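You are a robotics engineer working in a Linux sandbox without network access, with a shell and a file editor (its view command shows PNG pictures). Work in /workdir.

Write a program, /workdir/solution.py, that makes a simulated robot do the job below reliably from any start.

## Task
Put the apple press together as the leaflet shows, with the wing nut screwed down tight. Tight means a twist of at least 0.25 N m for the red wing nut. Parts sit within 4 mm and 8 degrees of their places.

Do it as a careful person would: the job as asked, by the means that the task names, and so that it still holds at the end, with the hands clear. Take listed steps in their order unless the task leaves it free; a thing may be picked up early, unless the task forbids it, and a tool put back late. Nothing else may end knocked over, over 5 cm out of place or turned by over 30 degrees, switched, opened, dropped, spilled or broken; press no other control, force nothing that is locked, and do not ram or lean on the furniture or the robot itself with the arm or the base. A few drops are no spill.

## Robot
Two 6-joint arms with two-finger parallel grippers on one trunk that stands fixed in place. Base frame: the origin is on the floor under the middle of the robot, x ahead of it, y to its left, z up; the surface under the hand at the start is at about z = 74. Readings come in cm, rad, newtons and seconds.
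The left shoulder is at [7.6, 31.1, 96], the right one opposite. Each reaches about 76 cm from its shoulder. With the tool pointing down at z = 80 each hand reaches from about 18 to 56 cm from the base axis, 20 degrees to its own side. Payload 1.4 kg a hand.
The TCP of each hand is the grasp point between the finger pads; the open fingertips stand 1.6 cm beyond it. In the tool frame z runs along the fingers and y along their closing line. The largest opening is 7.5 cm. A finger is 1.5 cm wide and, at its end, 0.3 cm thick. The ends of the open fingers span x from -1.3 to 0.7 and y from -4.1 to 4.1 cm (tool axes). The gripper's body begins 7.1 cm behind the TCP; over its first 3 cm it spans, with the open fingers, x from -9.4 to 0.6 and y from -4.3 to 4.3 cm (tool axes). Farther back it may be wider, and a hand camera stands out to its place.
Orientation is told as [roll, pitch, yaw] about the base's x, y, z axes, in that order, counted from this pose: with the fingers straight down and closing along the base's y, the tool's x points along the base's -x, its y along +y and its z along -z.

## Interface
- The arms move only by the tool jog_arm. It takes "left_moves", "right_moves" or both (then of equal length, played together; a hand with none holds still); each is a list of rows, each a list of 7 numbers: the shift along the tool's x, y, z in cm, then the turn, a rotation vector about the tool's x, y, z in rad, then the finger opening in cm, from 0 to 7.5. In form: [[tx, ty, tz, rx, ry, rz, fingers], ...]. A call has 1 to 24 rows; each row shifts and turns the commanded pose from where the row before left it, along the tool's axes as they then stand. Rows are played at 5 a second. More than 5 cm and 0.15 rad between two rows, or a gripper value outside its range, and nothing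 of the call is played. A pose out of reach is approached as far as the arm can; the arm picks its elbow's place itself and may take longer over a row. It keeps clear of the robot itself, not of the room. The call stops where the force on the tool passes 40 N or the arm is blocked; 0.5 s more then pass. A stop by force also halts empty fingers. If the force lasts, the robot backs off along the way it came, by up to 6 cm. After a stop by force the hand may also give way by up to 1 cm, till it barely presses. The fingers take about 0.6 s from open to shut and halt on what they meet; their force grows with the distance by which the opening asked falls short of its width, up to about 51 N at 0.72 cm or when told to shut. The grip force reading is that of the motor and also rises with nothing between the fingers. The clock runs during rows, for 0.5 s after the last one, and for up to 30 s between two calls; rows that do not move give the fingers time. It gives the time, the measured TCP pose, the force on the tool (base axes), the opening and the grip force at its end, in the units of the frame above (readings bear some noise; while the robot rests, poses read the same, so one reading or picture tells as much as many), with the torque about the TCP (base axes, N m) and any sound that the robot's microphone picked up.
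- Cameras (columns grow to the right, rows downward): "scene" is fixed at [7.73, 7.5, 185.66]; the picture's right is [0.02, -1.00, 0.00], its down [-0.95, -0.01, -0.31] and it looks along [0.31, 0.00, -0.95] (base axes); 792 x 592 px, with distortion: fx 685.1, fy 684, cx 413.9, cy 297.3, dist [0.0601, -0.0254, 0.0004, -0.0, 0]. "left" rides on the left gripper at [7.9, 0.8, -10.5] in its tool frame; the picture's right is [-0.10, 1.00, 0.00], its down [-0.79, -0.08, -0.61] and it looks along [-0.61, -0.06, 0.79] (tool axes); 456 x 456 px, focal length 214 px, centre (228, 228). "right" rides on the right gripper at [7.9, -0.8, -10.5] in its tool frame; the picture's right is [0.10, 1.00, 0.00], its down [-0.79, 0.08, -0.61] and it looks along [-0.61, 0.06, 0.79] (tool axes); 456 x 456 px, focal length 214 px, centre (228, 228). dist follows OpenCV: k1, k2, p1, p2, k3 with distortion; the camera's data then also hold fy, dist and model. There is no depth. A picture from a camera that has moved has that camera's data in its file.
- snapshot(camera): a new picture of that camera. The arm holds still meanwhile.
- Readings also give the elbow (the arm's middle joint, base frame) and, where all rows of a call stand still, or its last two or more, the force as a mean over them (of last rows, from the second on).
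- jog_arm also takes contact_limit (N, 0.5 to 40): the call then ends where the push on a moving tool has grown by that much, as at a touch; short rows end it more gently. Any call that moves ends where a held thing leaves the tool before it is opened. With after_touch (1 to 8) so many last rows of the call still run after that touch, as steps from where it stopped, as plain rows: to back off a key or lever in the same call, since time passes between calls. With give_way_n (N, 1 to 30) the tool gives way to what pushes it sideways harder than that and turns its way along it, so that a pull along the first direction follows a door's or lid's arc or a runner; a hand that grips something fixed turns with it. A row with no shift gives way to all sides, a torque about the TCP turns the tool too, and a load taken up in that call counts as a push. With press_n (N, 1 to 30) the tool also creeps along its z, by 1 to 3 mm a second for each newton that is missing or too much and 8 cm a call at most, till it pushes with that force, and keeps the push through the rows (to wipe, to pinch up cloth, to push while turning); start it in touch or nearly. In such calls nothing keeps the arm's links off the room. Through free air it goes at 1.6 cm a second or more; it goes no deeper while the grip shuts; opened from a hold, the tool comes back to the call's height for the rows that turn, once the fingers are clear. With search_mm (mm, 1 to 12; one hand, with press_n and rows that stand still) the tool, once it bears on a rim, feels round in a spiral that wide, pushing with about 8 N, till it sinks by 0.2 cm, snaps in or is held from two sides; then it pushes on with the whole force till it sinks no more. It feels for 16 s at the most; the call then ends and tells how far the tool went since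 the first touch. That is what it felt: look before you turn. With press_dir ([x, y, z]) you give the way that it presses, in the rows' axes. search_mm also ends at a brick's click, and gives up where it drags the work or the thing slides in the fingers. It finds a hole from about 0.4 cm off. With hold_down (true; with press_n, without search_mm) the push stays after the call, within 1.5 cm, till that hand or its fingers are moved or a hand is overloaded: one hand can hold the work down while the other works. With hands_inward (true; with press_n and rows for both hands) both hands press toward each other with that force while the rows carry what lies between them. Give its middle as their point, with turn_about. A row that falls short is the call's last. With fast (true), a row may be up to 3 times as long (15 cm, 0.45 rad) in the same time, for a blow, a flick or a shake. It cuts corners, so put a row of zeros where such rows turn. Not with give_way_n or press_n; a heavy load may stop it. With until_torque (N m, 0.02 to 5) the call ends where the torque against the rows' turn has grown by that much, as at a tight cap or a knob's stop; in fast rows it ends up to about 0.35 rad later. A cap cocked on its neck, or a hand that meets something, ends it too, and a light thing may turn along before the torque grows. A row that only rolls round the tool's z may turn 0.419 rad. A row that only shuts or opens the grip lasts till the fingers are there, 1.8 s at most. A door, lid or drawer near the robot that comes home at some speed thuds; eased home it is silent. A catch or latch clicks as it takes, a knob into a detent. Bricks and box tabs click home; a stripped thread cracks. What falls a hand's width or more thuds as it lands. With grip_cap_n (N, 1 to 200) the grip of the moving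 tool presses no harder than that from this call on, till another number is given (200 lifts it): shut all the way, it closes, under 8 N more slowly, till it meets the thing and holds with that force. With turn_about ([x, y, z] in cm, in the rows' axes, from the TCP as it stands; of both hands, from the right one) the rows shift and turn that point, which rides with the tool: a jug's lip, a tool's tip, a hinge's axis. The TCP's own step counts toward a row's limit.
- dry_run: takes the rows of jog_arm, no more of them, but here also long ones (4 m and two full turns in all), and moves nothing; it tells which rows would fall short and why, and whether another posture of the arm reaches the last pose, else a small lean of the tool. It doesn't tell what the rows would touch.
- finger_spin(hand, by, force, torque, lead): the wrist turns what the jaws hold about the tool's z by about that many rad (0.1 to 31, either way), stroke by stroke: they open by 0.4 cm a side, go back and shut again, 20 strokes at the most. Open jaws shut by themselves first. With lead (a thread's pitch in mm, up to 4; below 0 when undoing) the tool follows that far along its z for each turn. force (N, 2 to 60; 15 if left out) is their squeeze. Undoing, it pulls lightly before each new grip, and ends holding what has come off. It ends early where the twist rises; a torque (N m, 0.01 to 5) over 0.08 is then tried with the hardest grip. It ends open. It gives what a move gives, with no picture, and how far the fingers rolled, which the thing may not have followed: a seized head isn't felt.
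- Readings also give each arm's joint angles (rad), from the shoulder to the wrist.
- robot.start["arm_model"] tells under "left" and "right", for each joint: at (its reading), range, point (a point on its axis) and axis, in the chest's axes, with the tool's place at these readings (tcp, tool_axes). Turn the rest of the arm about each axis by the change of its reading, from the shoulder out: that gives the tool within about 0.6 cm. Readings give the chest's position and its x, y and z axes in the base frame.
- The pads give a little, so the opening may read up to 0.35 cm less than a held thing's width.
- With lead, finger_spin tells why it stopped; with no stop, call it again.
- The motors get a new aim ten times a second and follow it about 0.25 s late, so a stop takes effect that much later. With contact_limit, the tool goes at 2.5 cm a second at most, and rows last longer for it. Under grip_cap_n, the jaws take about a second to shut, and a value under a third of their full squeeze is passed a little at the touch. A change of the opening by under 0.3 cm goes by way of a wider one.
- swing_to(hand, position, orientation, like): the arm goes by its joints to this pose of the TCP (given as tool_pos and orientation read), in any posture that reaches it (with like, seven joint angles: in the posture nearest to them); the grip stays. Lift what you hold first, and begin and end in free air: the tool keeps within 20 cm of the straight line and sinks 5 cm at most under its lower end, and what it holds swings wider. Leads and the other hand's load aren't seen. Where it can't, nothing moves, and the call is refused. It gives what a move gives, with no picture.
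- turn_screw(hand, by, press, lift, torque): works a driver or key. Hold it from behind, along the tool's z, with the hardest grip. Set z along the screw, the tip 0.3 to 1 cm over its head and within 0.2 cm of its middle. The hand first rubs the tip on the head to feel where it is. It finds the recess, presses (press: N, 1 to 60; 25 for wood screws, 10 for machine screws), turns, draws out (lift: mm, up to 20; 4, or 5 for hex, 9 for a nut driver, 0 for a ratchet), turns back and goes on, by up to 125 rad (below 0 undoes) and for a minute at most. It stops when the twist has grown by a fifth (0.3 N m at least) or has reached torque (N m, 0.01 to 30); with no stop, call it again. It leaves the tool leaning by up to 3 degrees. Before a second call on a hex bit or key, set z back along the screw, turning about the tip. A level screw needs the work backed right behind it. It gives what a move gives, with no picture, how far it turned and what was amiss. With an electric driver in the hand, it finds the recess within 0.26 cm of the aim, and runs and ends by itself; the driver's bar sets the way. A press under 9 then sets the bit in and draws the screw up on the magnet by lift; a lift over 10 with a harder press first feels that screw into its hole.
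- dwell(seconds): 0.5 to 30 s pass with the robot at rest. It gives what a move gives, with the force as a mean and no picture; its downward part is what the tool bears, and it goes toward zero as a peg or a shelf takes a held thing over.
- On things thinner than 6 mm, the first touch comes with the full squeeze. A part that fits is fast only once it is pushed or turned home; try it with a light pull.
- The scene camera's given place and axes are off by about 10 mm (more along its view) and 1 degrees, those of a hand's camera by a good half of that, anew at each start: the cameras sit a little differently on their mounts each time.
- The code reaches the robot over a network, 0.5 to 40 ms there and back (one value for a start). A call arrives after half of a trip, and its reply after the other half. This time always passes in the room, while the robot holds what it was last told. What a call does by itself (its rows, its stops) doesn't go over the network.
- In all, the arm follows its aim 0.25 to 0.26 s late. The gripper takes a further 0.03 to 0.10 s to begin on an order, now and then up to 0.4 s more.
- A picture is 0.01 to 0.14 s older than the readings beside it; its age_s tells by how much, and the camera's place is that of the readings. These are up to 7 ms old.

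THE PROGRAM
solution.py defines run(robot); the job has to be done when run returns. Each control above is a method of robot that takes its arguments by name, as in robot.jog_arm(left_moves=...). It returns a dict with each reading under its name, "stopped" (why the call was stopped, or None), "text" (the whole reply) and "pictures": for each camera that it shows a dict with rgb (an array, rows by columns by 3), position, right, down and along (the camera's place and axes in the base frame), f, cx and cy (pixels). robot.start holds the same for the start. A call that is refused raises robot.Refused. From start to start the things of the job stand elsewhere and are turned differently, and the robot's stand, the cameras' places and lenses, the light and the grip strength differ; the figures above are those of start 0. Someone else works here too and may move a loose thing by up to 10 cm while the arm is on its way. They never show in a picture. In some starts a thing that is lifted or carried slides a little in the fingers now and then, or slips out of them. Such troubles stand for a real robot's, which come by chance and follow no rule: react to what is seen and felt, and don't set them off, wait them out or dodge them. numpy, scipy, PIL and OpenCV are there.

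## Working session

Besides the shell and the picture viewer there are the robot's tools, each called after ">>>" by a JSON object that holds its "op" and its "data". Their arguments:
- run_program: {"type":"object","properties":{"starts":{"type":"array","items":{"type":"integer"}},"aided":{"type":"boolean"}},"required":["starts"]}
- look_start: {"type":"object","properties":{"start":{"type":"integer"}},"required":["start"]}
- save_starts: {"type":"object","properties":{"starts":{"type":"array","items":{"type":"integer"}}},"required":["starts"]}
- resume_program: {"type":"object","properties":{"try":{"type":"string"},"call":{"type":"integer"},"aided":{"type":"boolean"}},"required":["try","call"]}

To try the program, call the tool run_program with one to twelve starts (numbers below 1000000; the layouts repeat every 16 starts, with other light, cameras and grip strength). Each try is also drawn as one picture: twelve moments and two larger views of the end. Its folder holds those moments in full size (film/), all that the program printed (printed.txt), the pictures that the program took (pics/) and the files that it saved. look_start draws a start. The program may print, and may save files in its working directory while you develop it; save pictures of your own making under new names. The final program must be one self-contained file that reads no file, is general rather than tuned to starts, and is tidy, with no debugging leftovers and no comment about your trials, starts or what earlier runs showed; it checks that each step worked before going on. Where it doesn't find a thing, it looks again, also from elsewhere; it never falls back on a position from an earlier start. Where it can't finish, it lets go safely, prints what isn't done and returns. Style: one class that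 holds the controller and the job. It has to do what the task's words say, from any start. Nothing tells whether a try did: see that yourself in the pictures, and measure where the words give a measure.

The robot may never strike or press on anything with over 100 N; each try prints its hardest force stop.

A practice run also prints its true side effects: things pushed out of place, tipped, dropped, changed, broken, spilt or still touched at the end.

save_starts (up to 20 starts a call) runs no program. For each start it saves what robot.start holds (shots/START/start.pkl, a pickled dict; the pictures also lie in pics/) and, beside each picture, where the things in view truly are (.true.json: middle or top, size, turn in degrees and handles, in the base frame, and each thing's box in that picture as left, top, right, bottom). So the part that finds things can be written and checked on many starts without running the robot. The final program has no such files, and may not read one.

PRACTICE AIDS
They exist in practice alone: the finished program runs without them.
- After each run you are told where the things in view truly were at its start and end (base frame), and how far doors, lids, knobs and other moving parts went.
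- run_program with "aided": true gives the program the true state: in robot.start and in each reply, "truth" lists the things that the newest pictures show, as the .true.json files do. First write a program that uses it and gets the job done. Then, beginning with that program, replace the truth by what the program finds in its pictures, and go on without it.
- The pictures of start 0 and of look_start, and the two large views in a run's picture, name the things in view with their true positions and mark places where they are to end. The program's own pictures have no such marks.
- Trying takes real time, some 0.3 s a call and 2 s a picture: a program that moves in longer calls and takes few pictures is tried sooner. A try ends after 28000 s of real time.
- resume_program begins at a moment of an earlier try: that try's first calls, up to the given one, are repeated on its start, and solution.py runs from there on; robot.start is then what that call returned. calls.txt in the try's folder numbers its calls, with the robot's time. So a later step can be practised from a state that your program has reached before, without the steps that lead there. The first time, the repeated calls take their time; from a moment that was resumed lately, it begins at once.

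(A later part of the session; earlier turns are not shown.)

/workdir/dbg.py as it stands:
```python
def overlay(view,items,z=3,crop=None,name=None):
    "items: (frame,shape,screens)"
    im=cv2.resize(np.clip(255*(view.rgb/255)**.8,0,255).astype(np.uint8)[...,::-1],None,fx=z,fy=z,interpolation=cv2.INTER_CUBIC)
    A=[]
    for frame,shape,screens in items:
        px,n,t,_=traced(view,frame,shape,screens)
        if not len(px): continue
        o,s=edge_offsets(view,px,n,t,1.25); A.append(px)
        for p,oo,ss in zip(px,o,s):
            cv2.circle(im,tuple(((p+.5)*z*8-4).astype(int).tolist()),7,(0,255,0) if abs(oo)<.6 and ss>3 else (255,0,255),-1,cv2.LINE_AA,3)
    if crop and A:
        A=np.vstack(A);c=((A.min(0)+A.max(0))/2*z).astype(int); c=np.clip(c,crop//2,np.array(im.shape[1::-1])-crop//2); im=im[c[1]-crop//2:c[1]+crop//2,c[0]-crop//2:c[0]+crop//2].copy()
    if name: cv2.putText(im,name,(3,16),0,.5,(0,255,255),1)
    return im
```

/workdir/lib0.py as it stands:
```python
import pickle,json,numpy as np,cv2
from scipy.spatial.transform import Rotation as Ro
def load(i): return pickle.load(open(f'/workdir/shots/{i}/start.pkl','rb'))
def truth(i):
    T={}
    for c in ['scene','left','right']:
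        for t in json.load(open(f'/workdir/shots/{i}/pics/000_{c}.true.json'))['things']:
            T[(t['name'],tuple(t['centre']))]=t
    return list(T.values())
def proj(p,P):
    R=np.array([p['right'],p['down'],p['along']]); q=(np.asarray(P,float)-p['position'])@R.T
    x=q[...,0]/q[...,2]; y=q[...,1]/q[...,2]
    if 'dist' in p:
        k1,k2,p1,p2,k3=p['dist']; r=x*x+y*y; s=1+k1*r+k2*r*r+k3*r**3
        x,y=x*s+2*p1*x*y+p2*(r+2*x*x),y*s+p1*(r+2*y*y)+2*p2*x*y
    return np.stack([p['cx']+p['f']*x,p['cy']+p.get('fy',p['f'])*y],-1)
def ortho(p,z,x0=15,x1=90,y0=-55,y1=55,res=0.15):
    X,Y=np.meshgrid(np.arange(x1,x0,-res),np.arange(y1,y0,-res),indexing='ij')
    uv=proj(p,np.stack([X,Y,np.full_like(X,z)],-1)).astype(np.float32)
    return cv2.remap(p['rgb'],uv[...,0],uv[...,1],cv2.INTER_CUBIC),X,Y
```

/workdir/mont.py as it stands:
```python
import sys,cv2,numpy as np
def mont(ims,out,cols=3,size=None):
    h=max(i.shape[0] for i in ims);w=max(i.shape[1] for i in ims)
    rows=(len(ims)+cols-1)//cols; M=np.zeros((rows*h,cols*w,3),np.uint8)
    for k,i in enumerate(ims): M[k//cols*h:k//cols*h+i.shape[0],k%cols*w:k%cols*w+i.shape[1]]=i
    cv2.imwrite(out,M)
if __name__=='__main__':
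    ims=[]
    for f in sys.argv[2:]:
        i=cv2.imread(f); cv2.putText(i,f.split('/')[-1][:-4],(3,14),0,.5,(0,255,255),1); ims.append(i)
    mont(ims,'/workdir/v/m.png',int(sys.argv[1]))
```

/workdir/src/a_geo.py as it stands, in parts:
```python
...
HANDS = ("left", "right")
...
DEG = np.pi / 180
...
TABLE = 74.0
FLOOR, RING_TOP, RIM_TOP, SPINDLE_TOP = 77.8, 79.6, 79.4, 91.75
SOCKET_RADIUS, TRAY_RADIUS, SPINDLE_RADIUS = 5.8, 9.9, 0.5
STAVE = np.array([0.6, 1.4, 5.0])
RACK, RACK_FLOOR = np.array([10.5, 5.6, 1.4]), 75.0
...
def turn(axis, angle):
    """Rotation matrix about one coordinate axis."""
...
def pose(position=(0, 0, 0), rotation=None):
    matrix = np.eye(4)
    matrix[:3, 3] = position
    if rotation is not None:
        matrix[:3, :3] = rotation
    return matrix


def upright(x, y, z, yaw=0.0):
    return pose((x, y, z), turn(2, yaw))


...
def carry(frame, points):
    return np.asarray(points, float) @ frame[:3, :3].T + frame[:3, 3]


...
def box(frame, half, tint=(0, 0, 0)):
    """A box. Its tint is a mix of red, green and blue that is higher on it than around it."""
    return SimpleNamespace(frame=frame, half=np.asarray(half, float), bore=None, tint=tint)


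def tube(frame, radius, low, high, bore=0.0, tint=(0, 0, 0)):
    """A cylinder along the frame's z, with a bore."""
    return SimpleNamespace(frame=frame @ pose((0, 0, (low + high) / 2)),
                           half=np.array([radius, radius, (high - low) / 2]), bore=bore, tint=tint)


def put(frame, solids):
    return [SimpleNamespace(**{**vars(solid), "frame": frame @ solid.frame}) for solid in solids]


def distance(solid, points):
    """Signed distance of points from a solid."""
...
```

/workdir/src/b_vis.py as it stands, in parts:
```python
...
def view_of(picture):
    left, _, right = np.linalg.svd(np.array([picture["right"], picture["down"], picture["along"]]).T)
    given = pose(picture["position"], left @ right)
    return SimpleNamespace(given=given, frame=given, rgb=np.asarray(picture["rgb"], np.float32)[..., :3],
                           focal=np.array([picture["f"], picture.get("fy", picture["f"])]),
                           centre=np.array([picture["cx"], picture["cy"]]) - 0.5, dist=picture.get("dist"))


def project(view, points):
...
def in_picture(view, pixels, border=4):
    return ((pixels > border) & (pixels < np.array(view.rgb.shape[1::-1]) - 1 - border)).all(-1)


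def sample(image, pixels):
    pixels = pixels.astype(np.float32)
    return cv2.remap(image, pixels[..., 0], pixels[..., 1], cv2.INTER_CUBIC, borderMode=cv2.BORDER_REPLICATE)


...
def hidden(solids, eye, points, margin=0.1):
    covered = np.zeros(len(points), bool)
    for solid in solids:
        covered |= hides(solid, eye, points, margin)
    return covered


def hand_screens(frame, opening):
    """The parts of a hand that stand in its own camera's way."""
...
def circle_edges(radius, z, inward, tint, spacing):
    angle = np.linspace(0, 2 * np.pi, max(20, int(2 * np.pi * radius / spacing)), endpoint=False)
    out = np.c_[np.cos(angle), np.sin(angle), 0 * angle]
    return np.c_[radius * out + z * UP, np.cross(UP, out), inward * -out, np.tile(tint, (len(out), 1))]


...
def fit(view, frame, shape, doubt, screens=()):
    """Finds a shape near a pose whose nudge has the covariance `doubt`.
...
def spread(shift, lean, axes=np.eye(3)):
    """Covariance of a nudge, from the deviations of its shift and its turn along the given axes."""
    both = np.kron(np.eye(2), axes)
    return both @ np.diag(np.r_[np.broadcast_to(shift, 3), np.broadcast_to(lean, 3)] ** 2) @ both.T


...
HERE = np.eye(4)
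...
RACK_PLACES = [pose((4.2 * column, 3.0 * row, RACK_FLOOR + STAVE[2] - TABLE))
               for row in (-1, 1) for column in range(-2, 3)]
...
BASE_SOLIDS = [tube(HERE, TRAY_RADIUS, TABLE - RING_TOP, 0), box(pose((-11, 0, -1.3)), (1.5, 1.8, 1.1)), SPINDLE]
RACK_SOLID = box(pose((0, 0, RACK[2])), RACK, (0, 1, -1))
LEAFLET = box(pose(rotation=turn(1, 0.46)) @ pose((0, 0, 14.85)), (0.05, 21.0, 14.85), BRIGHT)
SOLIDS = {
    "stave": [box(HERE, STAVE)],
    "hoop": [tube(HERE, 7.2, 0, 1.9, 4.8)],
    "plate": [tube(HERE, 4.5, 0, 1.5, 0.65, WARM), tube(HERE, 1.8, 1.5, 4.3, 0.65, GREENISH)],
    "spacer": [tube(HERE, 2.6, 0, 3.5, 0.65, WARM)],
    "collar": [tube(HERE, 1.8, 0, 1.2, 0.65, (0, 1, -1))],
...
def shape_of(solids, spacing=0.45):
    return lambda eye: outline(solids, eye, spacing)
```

View /workdir/v/m.png

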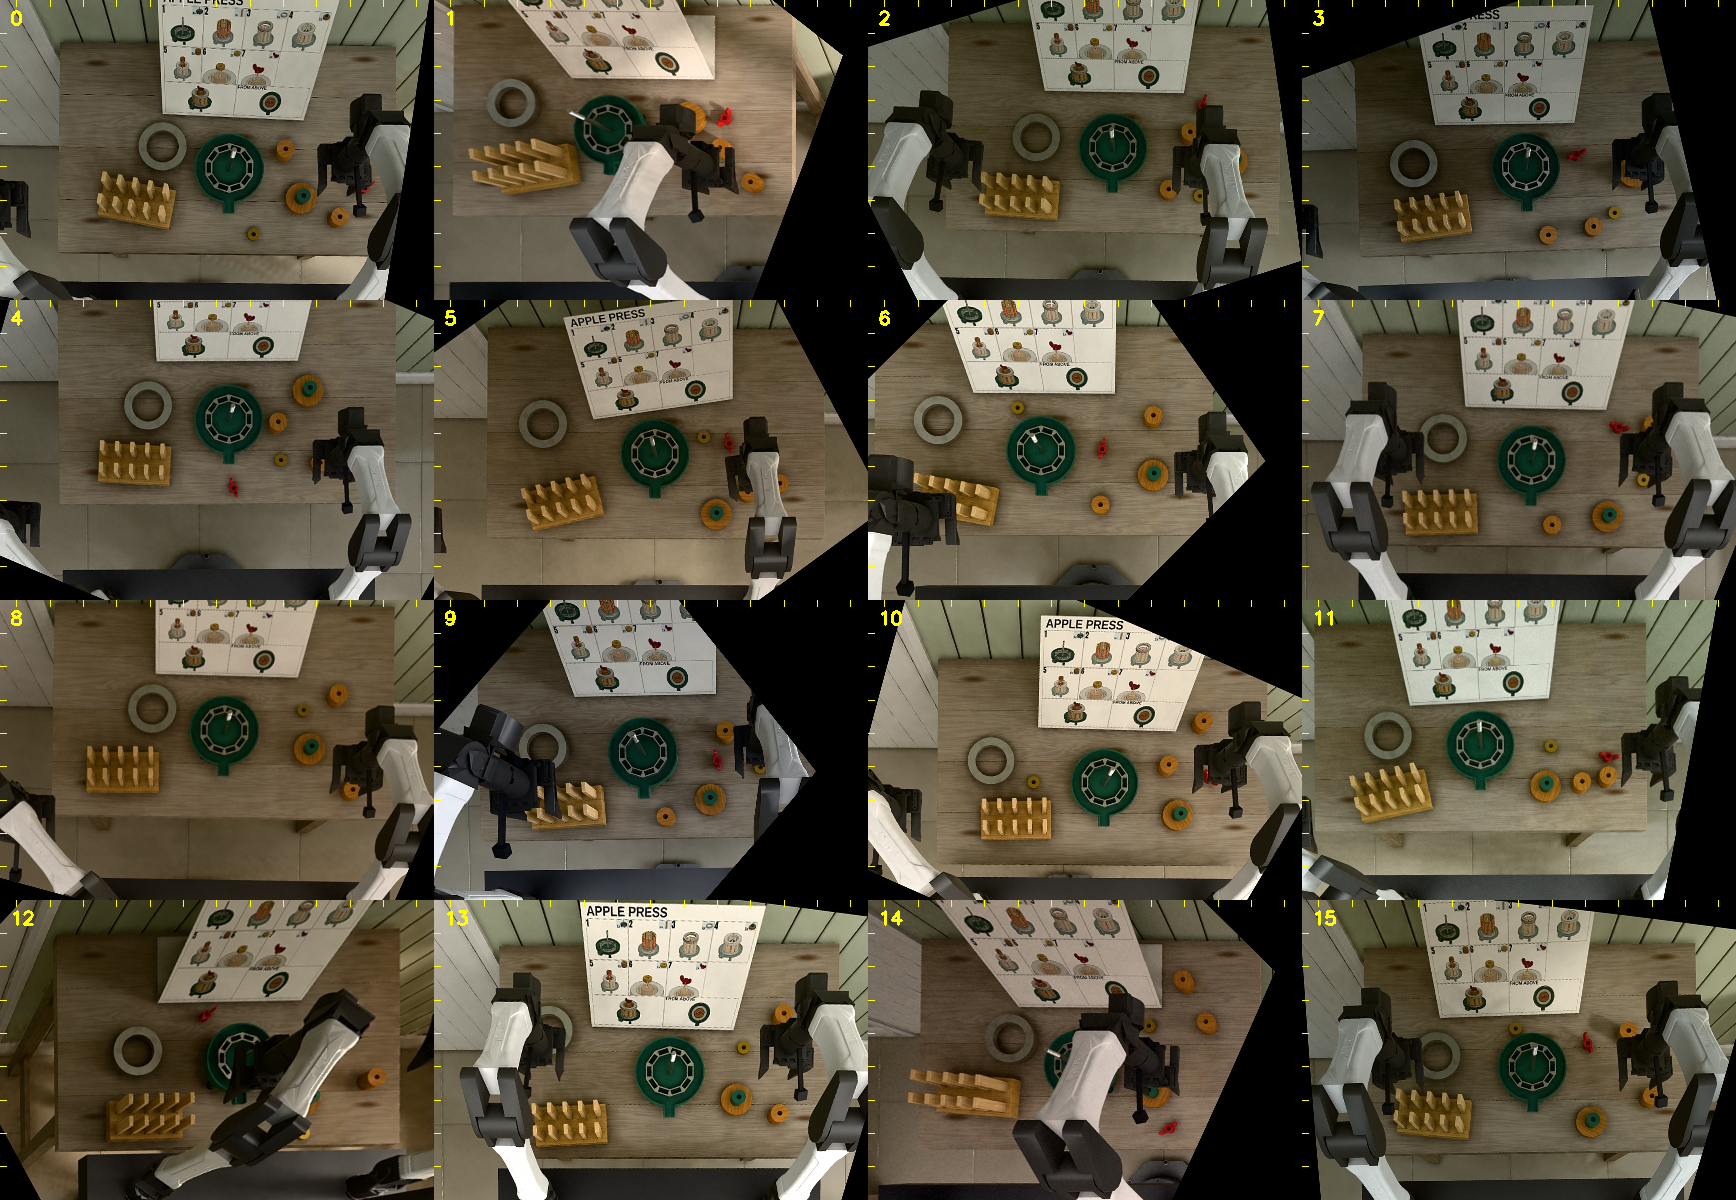

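```bash
cd /workdir; cat >> src/b_vis.py <<'EOF'


# ---------------------------------------------------------------- finding things by colour

CELL = 0.3
GRID = np.stack([*np.meshgrid(np.arange(18, 84, CELL), np.arange(-54, 54, CELL), indexing="ij")], -1)


def colour_map(view, height, screens):
    """Logs of red/green, blue/green and green over a level grid, counted from the table's; NaN where unseen."""
    eye, points = view.frame[:3, 3], np.dstack([GRID, np.full(GRID.shape[:2], height)])
    pixels = project(view, points)
    seen = in_picture(view, pixels) & ((points - eye) @ view.frame[:3, 2] > 1)
    logs = np.log(sample(view.rgb, pixels).clip(0) + 6)
    colours = logs[..., [0, 2, 1]] - logs[..., [1, 1, 1]] * [1, 1, 0]
    seen[seen] = ~hidden(screens, eye, points[seen], 0.3)
    warm = seen & (np.abs(colours[..., 0]) < 0.4) & (logs[..., 1] > 3.5) & (np.abs(GRID - [48, 0]) < [22, 44]).all(2)
    table = np.median(colours[warm], 0) if warm.any() else np.nan
    return np.where(seen[..., None], colours - table, np.nan)
EOF
cat > t3.py <<'EOF'
for f in('src/a_geo.py','src/b_vis.py','dbg.py'): exec(open(f).read())
import json
from lib0 import truth,load
np.set_printoptions(suppress=True,precision=2,linewidth=200)
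bases=json.load(open('bases.json'));D={}
for i in range(16):
    s=load(i)
    for c in('scene','right','left'):
        v=view_of(s['pictures'][c]);sc=[]
        for h in HANDS:
            T=pose(s[h+'_tool_pos'],Rotation.from_euler('xyz',s[h+'_orientation']).as_matrix()@np.diag([-1,1,-1]))
            sc+=hand_screens(T,7.5)
        m=colour_map(v,74,sc)
        ok=~np.isnan(m[...,0])
        if ok.sum()<3000: continue
        cm=lambda p:(lambda l:l[[0,2,1]]-l[[1,1,1]]*[1,1,0])(np.log(np.median(sample(v.rgb,project(v,p)[None])[0],0).clip(0)+6))
        g=np.c_[GRID[ok],np.full(ok.sum(),74)][::50]; l=np.log(sample(v.rgb,project(v,g)[None])[0].clip(0)+6); tab=np.median(l[:,[0,2,1]]-l[:,[1,1,1]]*[1,1,0]-m[ok][::50],0)
        D.setdefault('table '+c,[]).append(tab)
        D.setdefault('tablesd '+c,[]).append(np.nanpercentile(abs(m[(np.abs(GRID - [48, 0]) < [22, 44]).all(2)]),50,axis=0))
        for t in json.load(open(f'shots/{i}/pics/000_{c}.true.json'))['things']:
            n=[a for a in SOLIDS if a in t['name']]
            if not n or n[0]=='stave': continue
            n=n[0];r=fit(v,upright(*t['centre'][:2],74,t['yaw']*DEG),shape_of(SOLIDS[n]),spread((1.5,1.5,.1),(.01,.01,.06)),sc)
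            if r.share<.5 or r.count<30: continue
            rad,z={'hoop':(6,1.9),'plate':(3.5,1.5),'spacer':(1.7,3.5),'collar':(1.25,1.2),'nut':(.9,1.6)}[n]
            p=carry(r.frame,circle_edges(rad,z,1,(0,0,0),.3)[:,:3]);p=p[in_picture(v,project(v,p))&~hidden(sc,v.frame[:3,3],p)]
            if len(p)>10: D.setdefault(n+(' s' if c=='scene' else ' h'),[]).append(cm(p)-tab)
for k in sorted(D): a=np.array(D[k]);print(k,len(a),'med',np.median(a,0),'lo',np.percentile(a,5,axis=0),'hi',np.percentile(a,95,axis=0))
EOF
python3 t3.py
```

```text
collar h 14 med [ 0.13 -1.07 -0.1 ] lo [-0.12 -1.87 -0.74] hi [ 0.16 -0.7   0.55]
collar s 13 med [ 0.13 -1.86 -0.1 ] lo [ 0.12 -2.02 -0.24] hi [ 0.16 -1.33  0.29]
hoop h 17 med [-0.11  0.03  0.02] lo [-0.14 -0.05 -0.12] hi [-0.07  0.13  0.18]
hoop s 13 med [-0.1   0.05  0.11] lo [-0.13  0.01 -0.13] hi [-0.08  0.11  0.21]
nut h 10 med [ 1.47  0.02 -1.35] lo [ 1.19 -0.25 -1.9 ] hi [ 2.01  0.26 -0.94]
nut s 12 med [ 1.67  0.07 -1.43] lo [ 1.55 -0.21 -1.83] hi [ 2.03  0.37 -1.35]
plate h 13 med [ 0.32 -0.92 -0.2 ] lo [ 0.22 -1.26 -0.36] hi [ 0.35 -0.5  -0.07]
plate s 12 med [ 0.31 -1.02 -0.13] lo [ 0.28 -1.24 -0.21] hi [ 0.33 -0.92 -0.09]
spacer h 27 med [ 0.32 -1.01 -0.07] lo [ 0.27 -1.21 -0.21] hi [ 0.34 -0.64  0.05]
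spacer s 26 med [ 0.31 -1.01 -0.  ] lo [ 0.29 -1.21 -0.15] hi [ 0.33 -0.66  0.12]
table left 16 med [ 0.14 -0.29  4.53] lo [ 0.11 -0.41  4.32] hi [ 0.2  -0.16  4.65]
table right 16 med [ 0.14 -0.24  4.6 ] lo [ 0.07 -0.31  4.41] hi [ 0.17 -0.17  4.75]
table scene 16 med [ 0.12 -0.25  4.46] lo [ 0.07 -0.38  4.28] hi [ 0.19 -0.19  4.72]
tablesd left 16 med [0.04 0.07 0.2 ] lo [0.02 0.04 0.15] hi [0.08 0.17 0.28]
tablesd right 16 med [0.03 0.05 0.16] lo [0.02 0.03 0.11] hi [0.04 0.07 0.21]
tablesd scene 16 med [0.04 0.07 0.2 ] lo [0.03 0.05 0.15] hi [0.05 0.12 0.35]
```

```bash
cd /workdir; python3 - <<'EOF'
s=open('src/b_vis.py').read()
s=s.replace('''GRID = np.stack([*np.meshgrid(np.arange(18, 84, CELL), np.arange(-54, 54, CELL), indexing="ij")], -1)
''','''GRID = np.dstack(np.meshgrid(np.arange(18, 90, CELL), np.arange(-54, 54, CELL), indexing="ij"))
PATCH = np.dstack(np.meshgrid(*[np.arange(-85, 86) * CELL] * 2, [0.0], indexing="ij")).reshape(-1, 3)
# The height at which a thing shows, the range of its colour and its footprint.
LOOKS = {
    "base": (79.0, (-9, -9, -9), (-0.4, 9, 9), tube(HERE, TRAY_RADIUS, -1, 1, 6.8)),
    "leaflet": (74.0, (-0.3, -0.2, 0.4), (0.1, 0.6, 9), box(pose((2.5, 0, 0)), (2.5, 21, 1))),
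    "rack": (76.8, (0.06, -9, -9), (0.34, -0.22, 9), box(HERE, RACK)),
    "hoop": (75.6, (-0.22, -0.08, -0.4), (-0.05, 0.22, 0.45), tube(HERE, 7.2, -1, 1, 4.8)),
    "plate": (75.2, (0.22, -9, -9), (0.6, -0.42, 9), tube(HERE, 4.5, -1, 1, 1.8)),
    "spacer": (76.0, (0.22, -9, -9), (0.6, -0.42, 9), tube(HERE, 2.6, -1, 1)),
    "collar": (74.8, (-0.05, -9, -9), (0.22, -0.6, 9), tube(HERE, 1.8, -1, 1)),
    "nut": (75.5, (0.8, -9, -9), (9, 9, 9), box(HERE, (2.6, 0.8, 1))),
}
''')
s+='''

def candidates(view, kind, screens, most=3):
    """Level poses on the table at which the picture has a patch of the thing's colour and size."""
    height, low, high, footprint = LOOKS[kind]
    colours = colour_map(view, height, screens)
    seen = np.isfinite(colours[..., 0]).astype(np.float32)
    match = ((colours > low) & (colours < high)).all(2).astype(np.float32)
    yaws = np.arange(-np.pi / 2, np.pi / 2, 0.13) if footprint.bore is None else [0.0]
    scores = []
    for yaw in yaws:
        away = distance(footprint, PATCH @ turn(2, yaw)).reshape(171, 171)
        inside, around = (away < 0) / (away < 0).sum(), (np.abs(away - 1.5) < 1) / (np.abs(away - 1.5) < 1).sum()
        covered, visible, spilt = (cv2.filter2D(image, -1, weights, borderType=cv2.BORDER_CONSTANT)
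                                   for image, weights in ((match, inside), (seen, inside), (match, around)))
        scores.append(covered / (0.75 * visible + 0.25) - 0.6 * spilt)
    score, turned, found = np.max(scores, 0), np.argmax(scores, 0), []
    while len(found) < most and score.max() > 0.25:
        at = np.unravel_index(score.argmax(), score.shape)
        found.append(upright(*GRID[at], RING_TOP if kind == "base" else TABLE, yaws[turned[at]]))
        score[np.linalg.norm(GRID - GRID[at], axis=2) < footprint.half[:2].max() + 1] = 0
    return found
'''
open('src/b_vis.py','w').write(s)
EOF
cat > t4.py <<'EOF'
for f in('src/a_geo.py','src/b_vis.py','dbg.py'): exec(open(f).read())
import json,time
from lib0 import truth,load
from mont import mont
np.set_printoptions(suppress=True,precision=1,linewidth=200)
SOLIDS['rack']=[RACK_SOLID]+[box(p,STAVE) for p in RACK_PLACES];SOLIDS['leaflet']=[LEAFLET];SOLIDS['base']=BASE_SOLIDS
ims=[]
for i in range(16):
    s=load(i);v=view_of(s['pictures']['scene']);sc=[];out=[];it=[];t=time.time()
    for k in('base','leaflet','rack','hoop','plate','spacer','spacer','collar','nut'):
        sh=base_shape if k=='base' else shape_of(SOLIDS[k])
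        rs=[fit(v,f,sh,spread((.8,.8,.8),(.02,.02,.1)),sc) for f in candidates(v,k,sc)]
        out.append(k[:3]+' '+','.join('%.2f/%d'%(r.share,r.count) for r in rs))
        if rs:
            r=max(rs,key=lambda r:r.merit)
            if r.share>.4: it.append((r.frame,sh,list(sc))); sc+=put(r.frame,SOLIDS[k])
    print(i,round(time.time()-t,1),' | '.join(out))
    ims.append(overlay(v,it,z=1,name=str(i))[:450,100:])
mont(ims[:9],'v/m.png',3);mont(ims[9:],'v/m2.png',3)
EOF
python3 t4.py
```

```text
0 5.8 bas 0.89/528 | lea 0.38/297,0.44/277,0.31/259 | rac 0.71/834,0.28/657,0.23/798 | hoo 0.82/221,0.16/222,0.16/222 | pla 0.61/166,0.22/167,0.23/166 | spa 0.85/87,0.89/87,0.85/87 | spa 0.85/87,0.91/56,0.85/87 | col 0.90/63,0.40/64 | nut 0.28/96,0.38/93
1 5.4 bas 0.80/511 | lea 0.30/486,0.43/486,0.26/160 | rac 0.73/794,0.28/611,0.27/799 | hoo 0.81/223,0.12/223,0.17/223 | pla 0.23/167,0.20/167,0.23/167 | spa 0.81/87,0.51/88,0.24/88 | spa 0.51/88,0.24/88,0.38/58 | col 0.26/61,0.28/39,0.21/22 | nut 0.57/95,0.45/103
2 5.3 bas 0.88/526 | lea 0.38/179,0.23/145,0.34/261 | rac 0.66/906,0.26/899,0.31/639 | hoo 0.79/221,0.20/200,0.14/223 | pla 0.26/166,0.26/165 | spa 0.68/88,0.80/87,0.37/34 | spa 0.68/88,0.37/34,0.27/38 | col 0.74/63,0.27/13,0.00/0 | nut 0.46/94,0.30/109
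3 5.7 bas 0.89/528 | lea 0.40/302,0.39/321,0.45/236 | rac 0.71/788,0.22/623,0.27/908 | hoo 0.82/220,0.29/121,0.23/111 | pla 0.30/167,0.21/166,0.25/163 | spa 0.86/87,0.89/87,0.33/30 | spa 0.86/87,0.33/30,0.36/32 | col 0.88/64,0.26/59,0.25/60 | nut 0.64/111,0.31/109,0.63/110
4 5.3 bas 0.88/531 | lea 0.15/296,0.95/342,0.28/269 | rac 0.75/756,0.26/685,0.27/682 | hoo 0.82/221,0.18/222,0.31/222 | pla 0.68/168,0.30/135 | spa 0.89/87,0.37/87,0.88/87 | spa 0.37/87,0.93/61,0.37/51 | col 0.91/63,0.00/0,0.00/0 | nut 0.65/104
5 5.3 bas 0.91/529 | lea 0.24/417,0.46/372,0.25/486 | rac 0.72/881,0.28/664,0.29/715 | hoo 0.82/222,0.20/170,0.23/223 | pla 0.65/165,0.22/165 | spa 0.48/87,0.53/88 | spa 0.48/87 | col 0.89/63,0.48/14,0.23/19 | nut 0.69/112,0.30/109
6 4.4 bas 0.89/527 | lea 0.33/243,0.40/251,0.18/315 | rac 0.37/637,0.29/605,0.29/697 | hoo 0.81/222,0.31/72,0.23/72 | pla 0.63/165,0.25/166,0.27/167 | spa 0.86/86,0.88/88,0.30/58 | spa 0.86/86,0.30/58,0.42/38 | col 0.91/63,0.33/63,0.46/64 | nut 0.65/96,0.34/107
7 5.5 bas 0.87/527 | lea 0.41/256,0.38/182,0.20/168 | rac 0.72/786,0.27/746,0.24/646 | hoo 0.75/221,0.17/222,0.26/219 | pla 0.66/166,0.19/165 | spa 0.88/87,0.38/66,0.35/39 | spa 0.38/66,0.35/39,0.34/39 | col 0.80/63,0.36/63 | nut 0.55/102,0.27/103,0.30/109
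8 5.3 bas 0.85/523 | lea 0.16/335,0.22/386,0.12/417 | rac 0.80/706,0.23/661,0.19/827 | hoo 0.81/221,0.11/222,0.14/222 | pla 0.67/166,0.22/168,0.22/166 | spa 0.74/88,0.81/88,0.74/88 | spa 0.74/88,0.85/65 | col 0.79/64,0.20/63,0.27/15 | nut 
9 5.2 bas 0.86/523 | lea 0.25/121,0.48/208,0.34/52 | rac 0.60/876,0.23/274,0.28/588 | hoo 0.66/221,0.28/118,0.11/222 | pla 0.60/164,0.25/167,0.21/165 | spa 0.87/86,0.73/88,0.39/87 | spa 0.73/88,0.39/87 | col 0.69/63,0.34/64 | nut 0.62/96,0.33/107
10 5.5 bas 0.89/529 | lea 0.33/327,0.36/208,0.94/281 | rac 0.75/662,0.25/671,0.26/907 | hoo 0.77/220,0.18/221,0.20/222 | pla 0.65/167,0.22/107,0.27/112 | spa 0.83/88,0.82/88,0.33/80 | spa 0.82/88,0.33/80,0.27/45 | col 0.87/63,0.34/38,0.26/43 | nut 0.37/108
11 5.7 bas 0.87/517 | lea 0.39/185,0.46/293,0.42/284 | rac 0.72/831,0.28/871,0.25/907 | hoo 0.80/221,0.23/205,0.32/98 | pla 0.67/166,0.24/167,0.25/167 | spa 0.88/88,0.84/87,0.44/68 | spa 0.84/87,0.44/68,0.42/41 | col 0.82/64,0.33/63,0.31/64 | nut 0.55/109,0.26/110,0.33/108
12 5.2 bas 0.52/513 | lea 0.36/327,0.40/486,0.28/486 | rac 0.75/845,0.22/812,0.20/859 | hoo 0.82/223,0.35/121,0.28/223 | pla 0.19/161 | spa 0.76/88,0.76/88,0.26/88 | spa 0.80/68,0.26/88 | col 0.23/50,0.22/63,0.19/63 | nut 0.71/93,0.25/109,0.72/93
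13 5.4 bas 0.90/529 | lea 0.41/281,0.38/303,0.34/302 | rac 0.71/798,0.26/789,0.24/733 | hoo 0.20/222,0.23/221,0.26/222 | pla 0.66/166,0.31/168,0.26/167 | spa 0.90/88,0.71/88,0.72/88 | spa 0.71/88,0.72/88,0.92/67 | col 0.89/63,0.38/63 | nut 0.30/103
14 5.2 bas 0.36/512 | lea 0.35/385,0.41/327,0.23/417 | rac 0.35/549,0.46/556,0.34/864 | hoo 0.22/223,0.29/223,0.23/223 | pla 0.40/166,0.29/167,0.26/160 | spa 0.83/87,0.79/87,0.37/67 | spa 0.79/87,0.37/67,0.39/46 | col 0.84/63,0.42/63,0.41/64 | nut 0.54/109,0.34/106,0.52/109
15 5.7 bas 0.87/522 | lea 0.37/227,0.43/260,0.19/250 | rac 0.64/907,0.20/811,0.22/433 | hoo 0.63/221,0.16/223,0.20/222 | pla 0.65/166,0.24/167,0.24/167 | spa 0.70/87,0.58/88,0.37/62 | spa 0.58/88,0.37/62,0.41/48 | col 0.85/58,0.28/63,0.33/63 | nut 0.69/108,0.30/110,0.69/108
```

View /workdir/v/m.png

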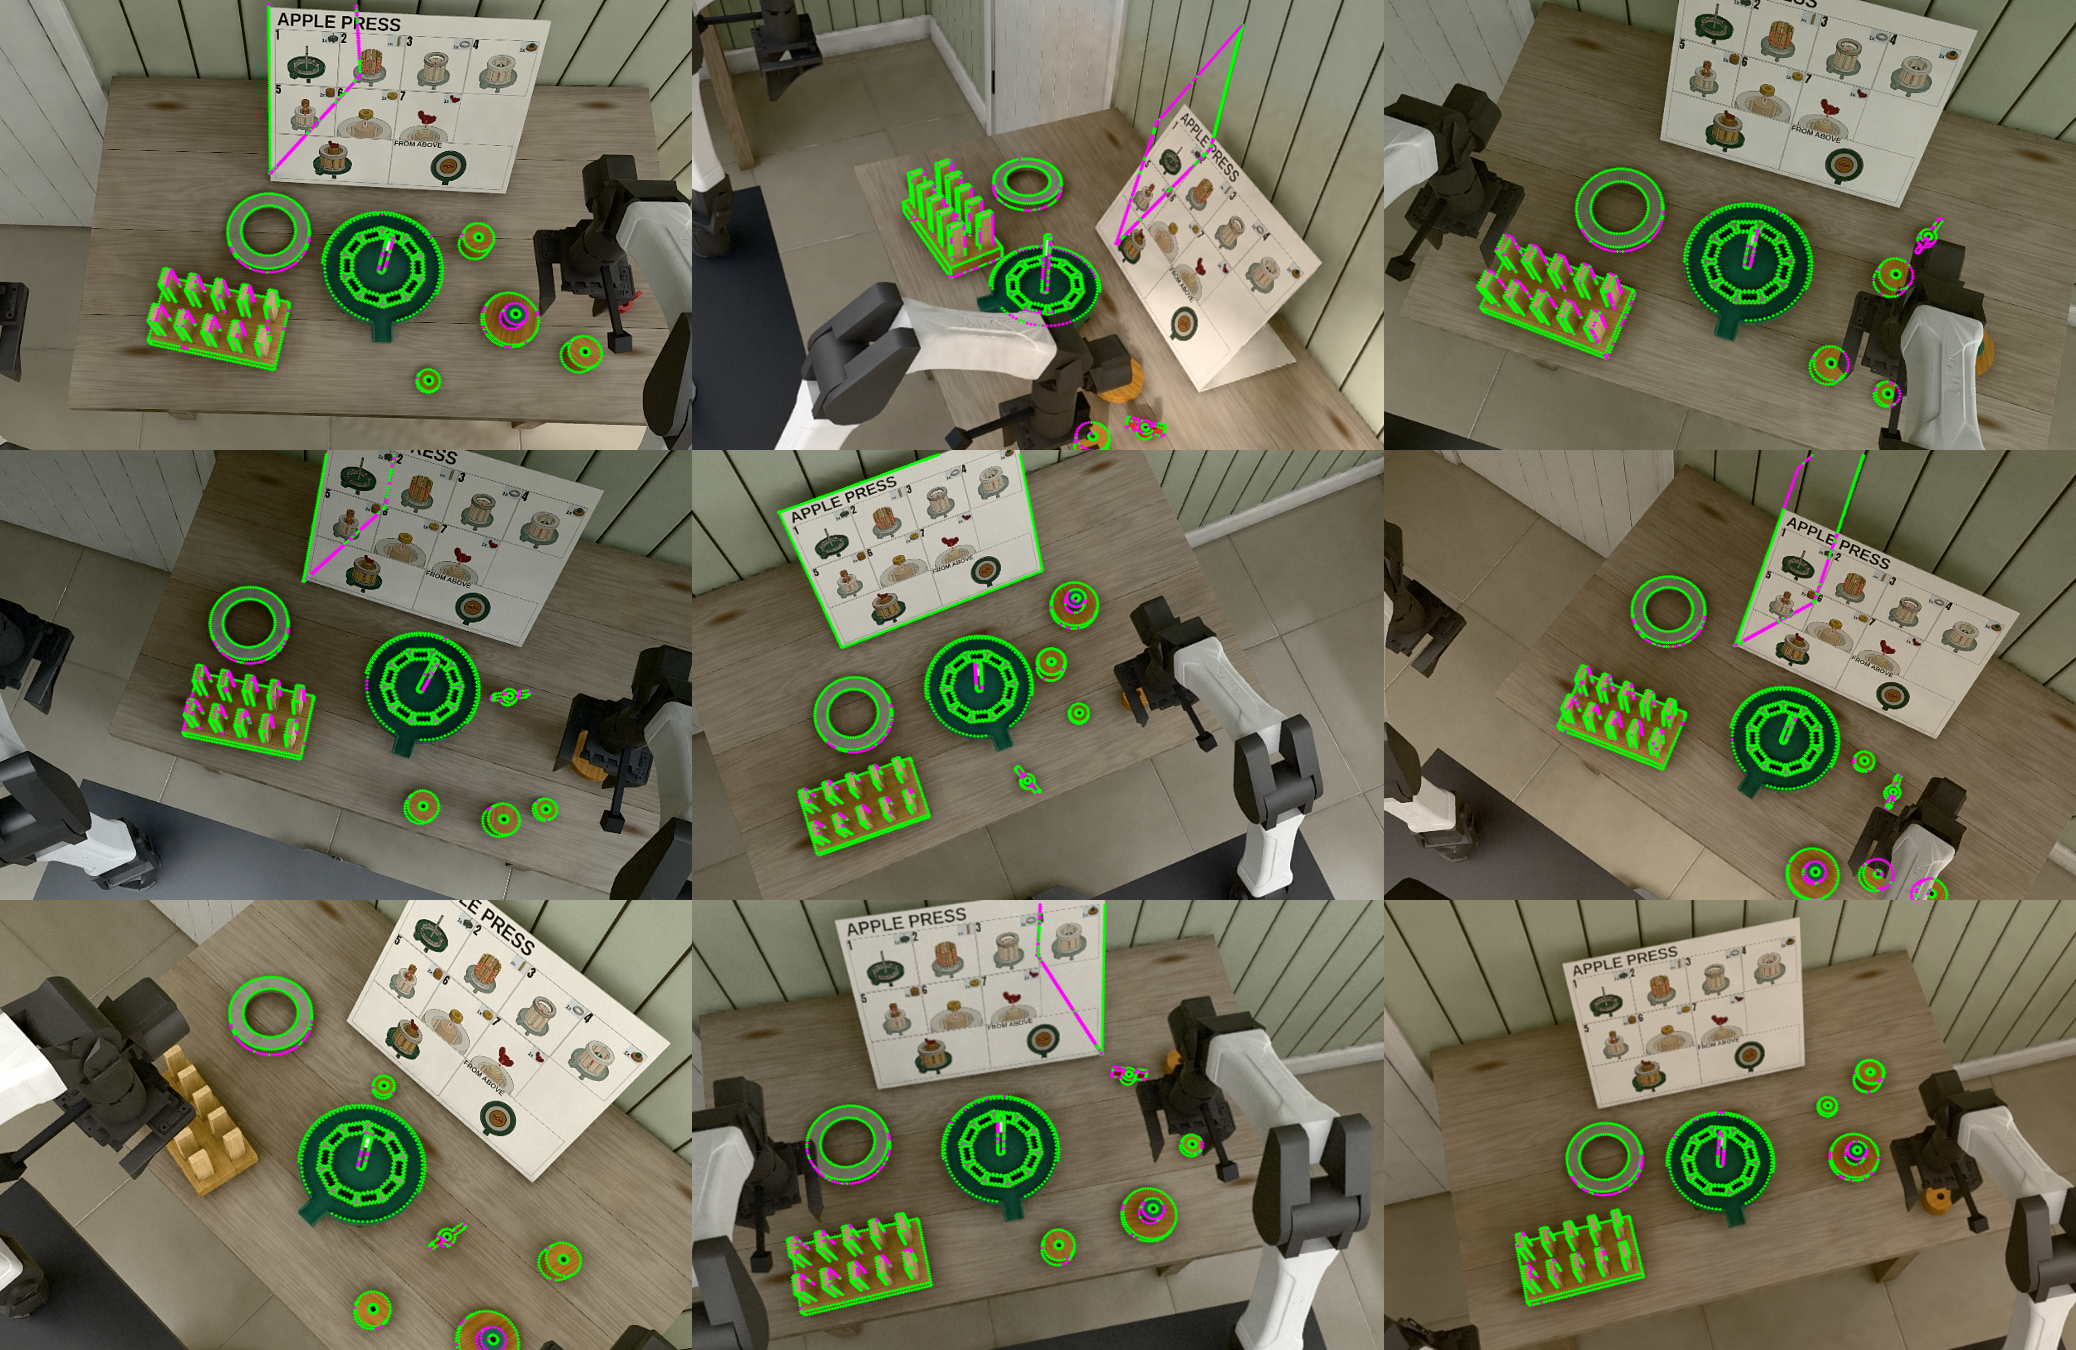

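```bash
cd /workdir; cat > t5.py <<'EOF'
for f in('src/a_geo.py','src/b_vis.py','dbg.py'): exec(open(f).read())
import pickle
from mont import mont
L=[l for l in pickle.load(open('runs/005_start10/log.pkl','rb')) if l['cam']=='left']
rk=upright(34.1,22.55,74,-89*DEG);o=[]
for l in L:
    v=view_of(l['pic']);p=project(v,carry(rk,[[-8.4,3,8]]))[0]
    if in_picture(v,p,40): o.append((np.linalg.norm(v.frame[:3,3]-[37,31,85]),p,v))
o.sort(key=lambda a:a[0]);ims=[]
for d,p,v in o[:6]:
    c=np.clip(p.astype(int),75,380);ims.append(cv2.resize(v.rgb[c[1]-75:c[1]+75,c[0]-75:c[0]+75].astype(np.uint8)[::-1,::-1,::-1],None,fx=4,fy=4,interpolation=cv2.INTER_CUBIC))
mont(ims,'v/m.png',3)
EOF
python3 t5.py
```

```text
Traceback (most recent call last):
  File "/workdir/t5.py", line 12, in <module>
    mont(ims,'v/m.png',3)
    ~~~~^^^^^^^^^^^^^^^^^
  File "/workdir/mont.py", line 3, in mont
    h=max(i.shape[0] for i in ims);w=max(i.shape[1] for i in ims)
ValueError: max() iterable argument is empty
```

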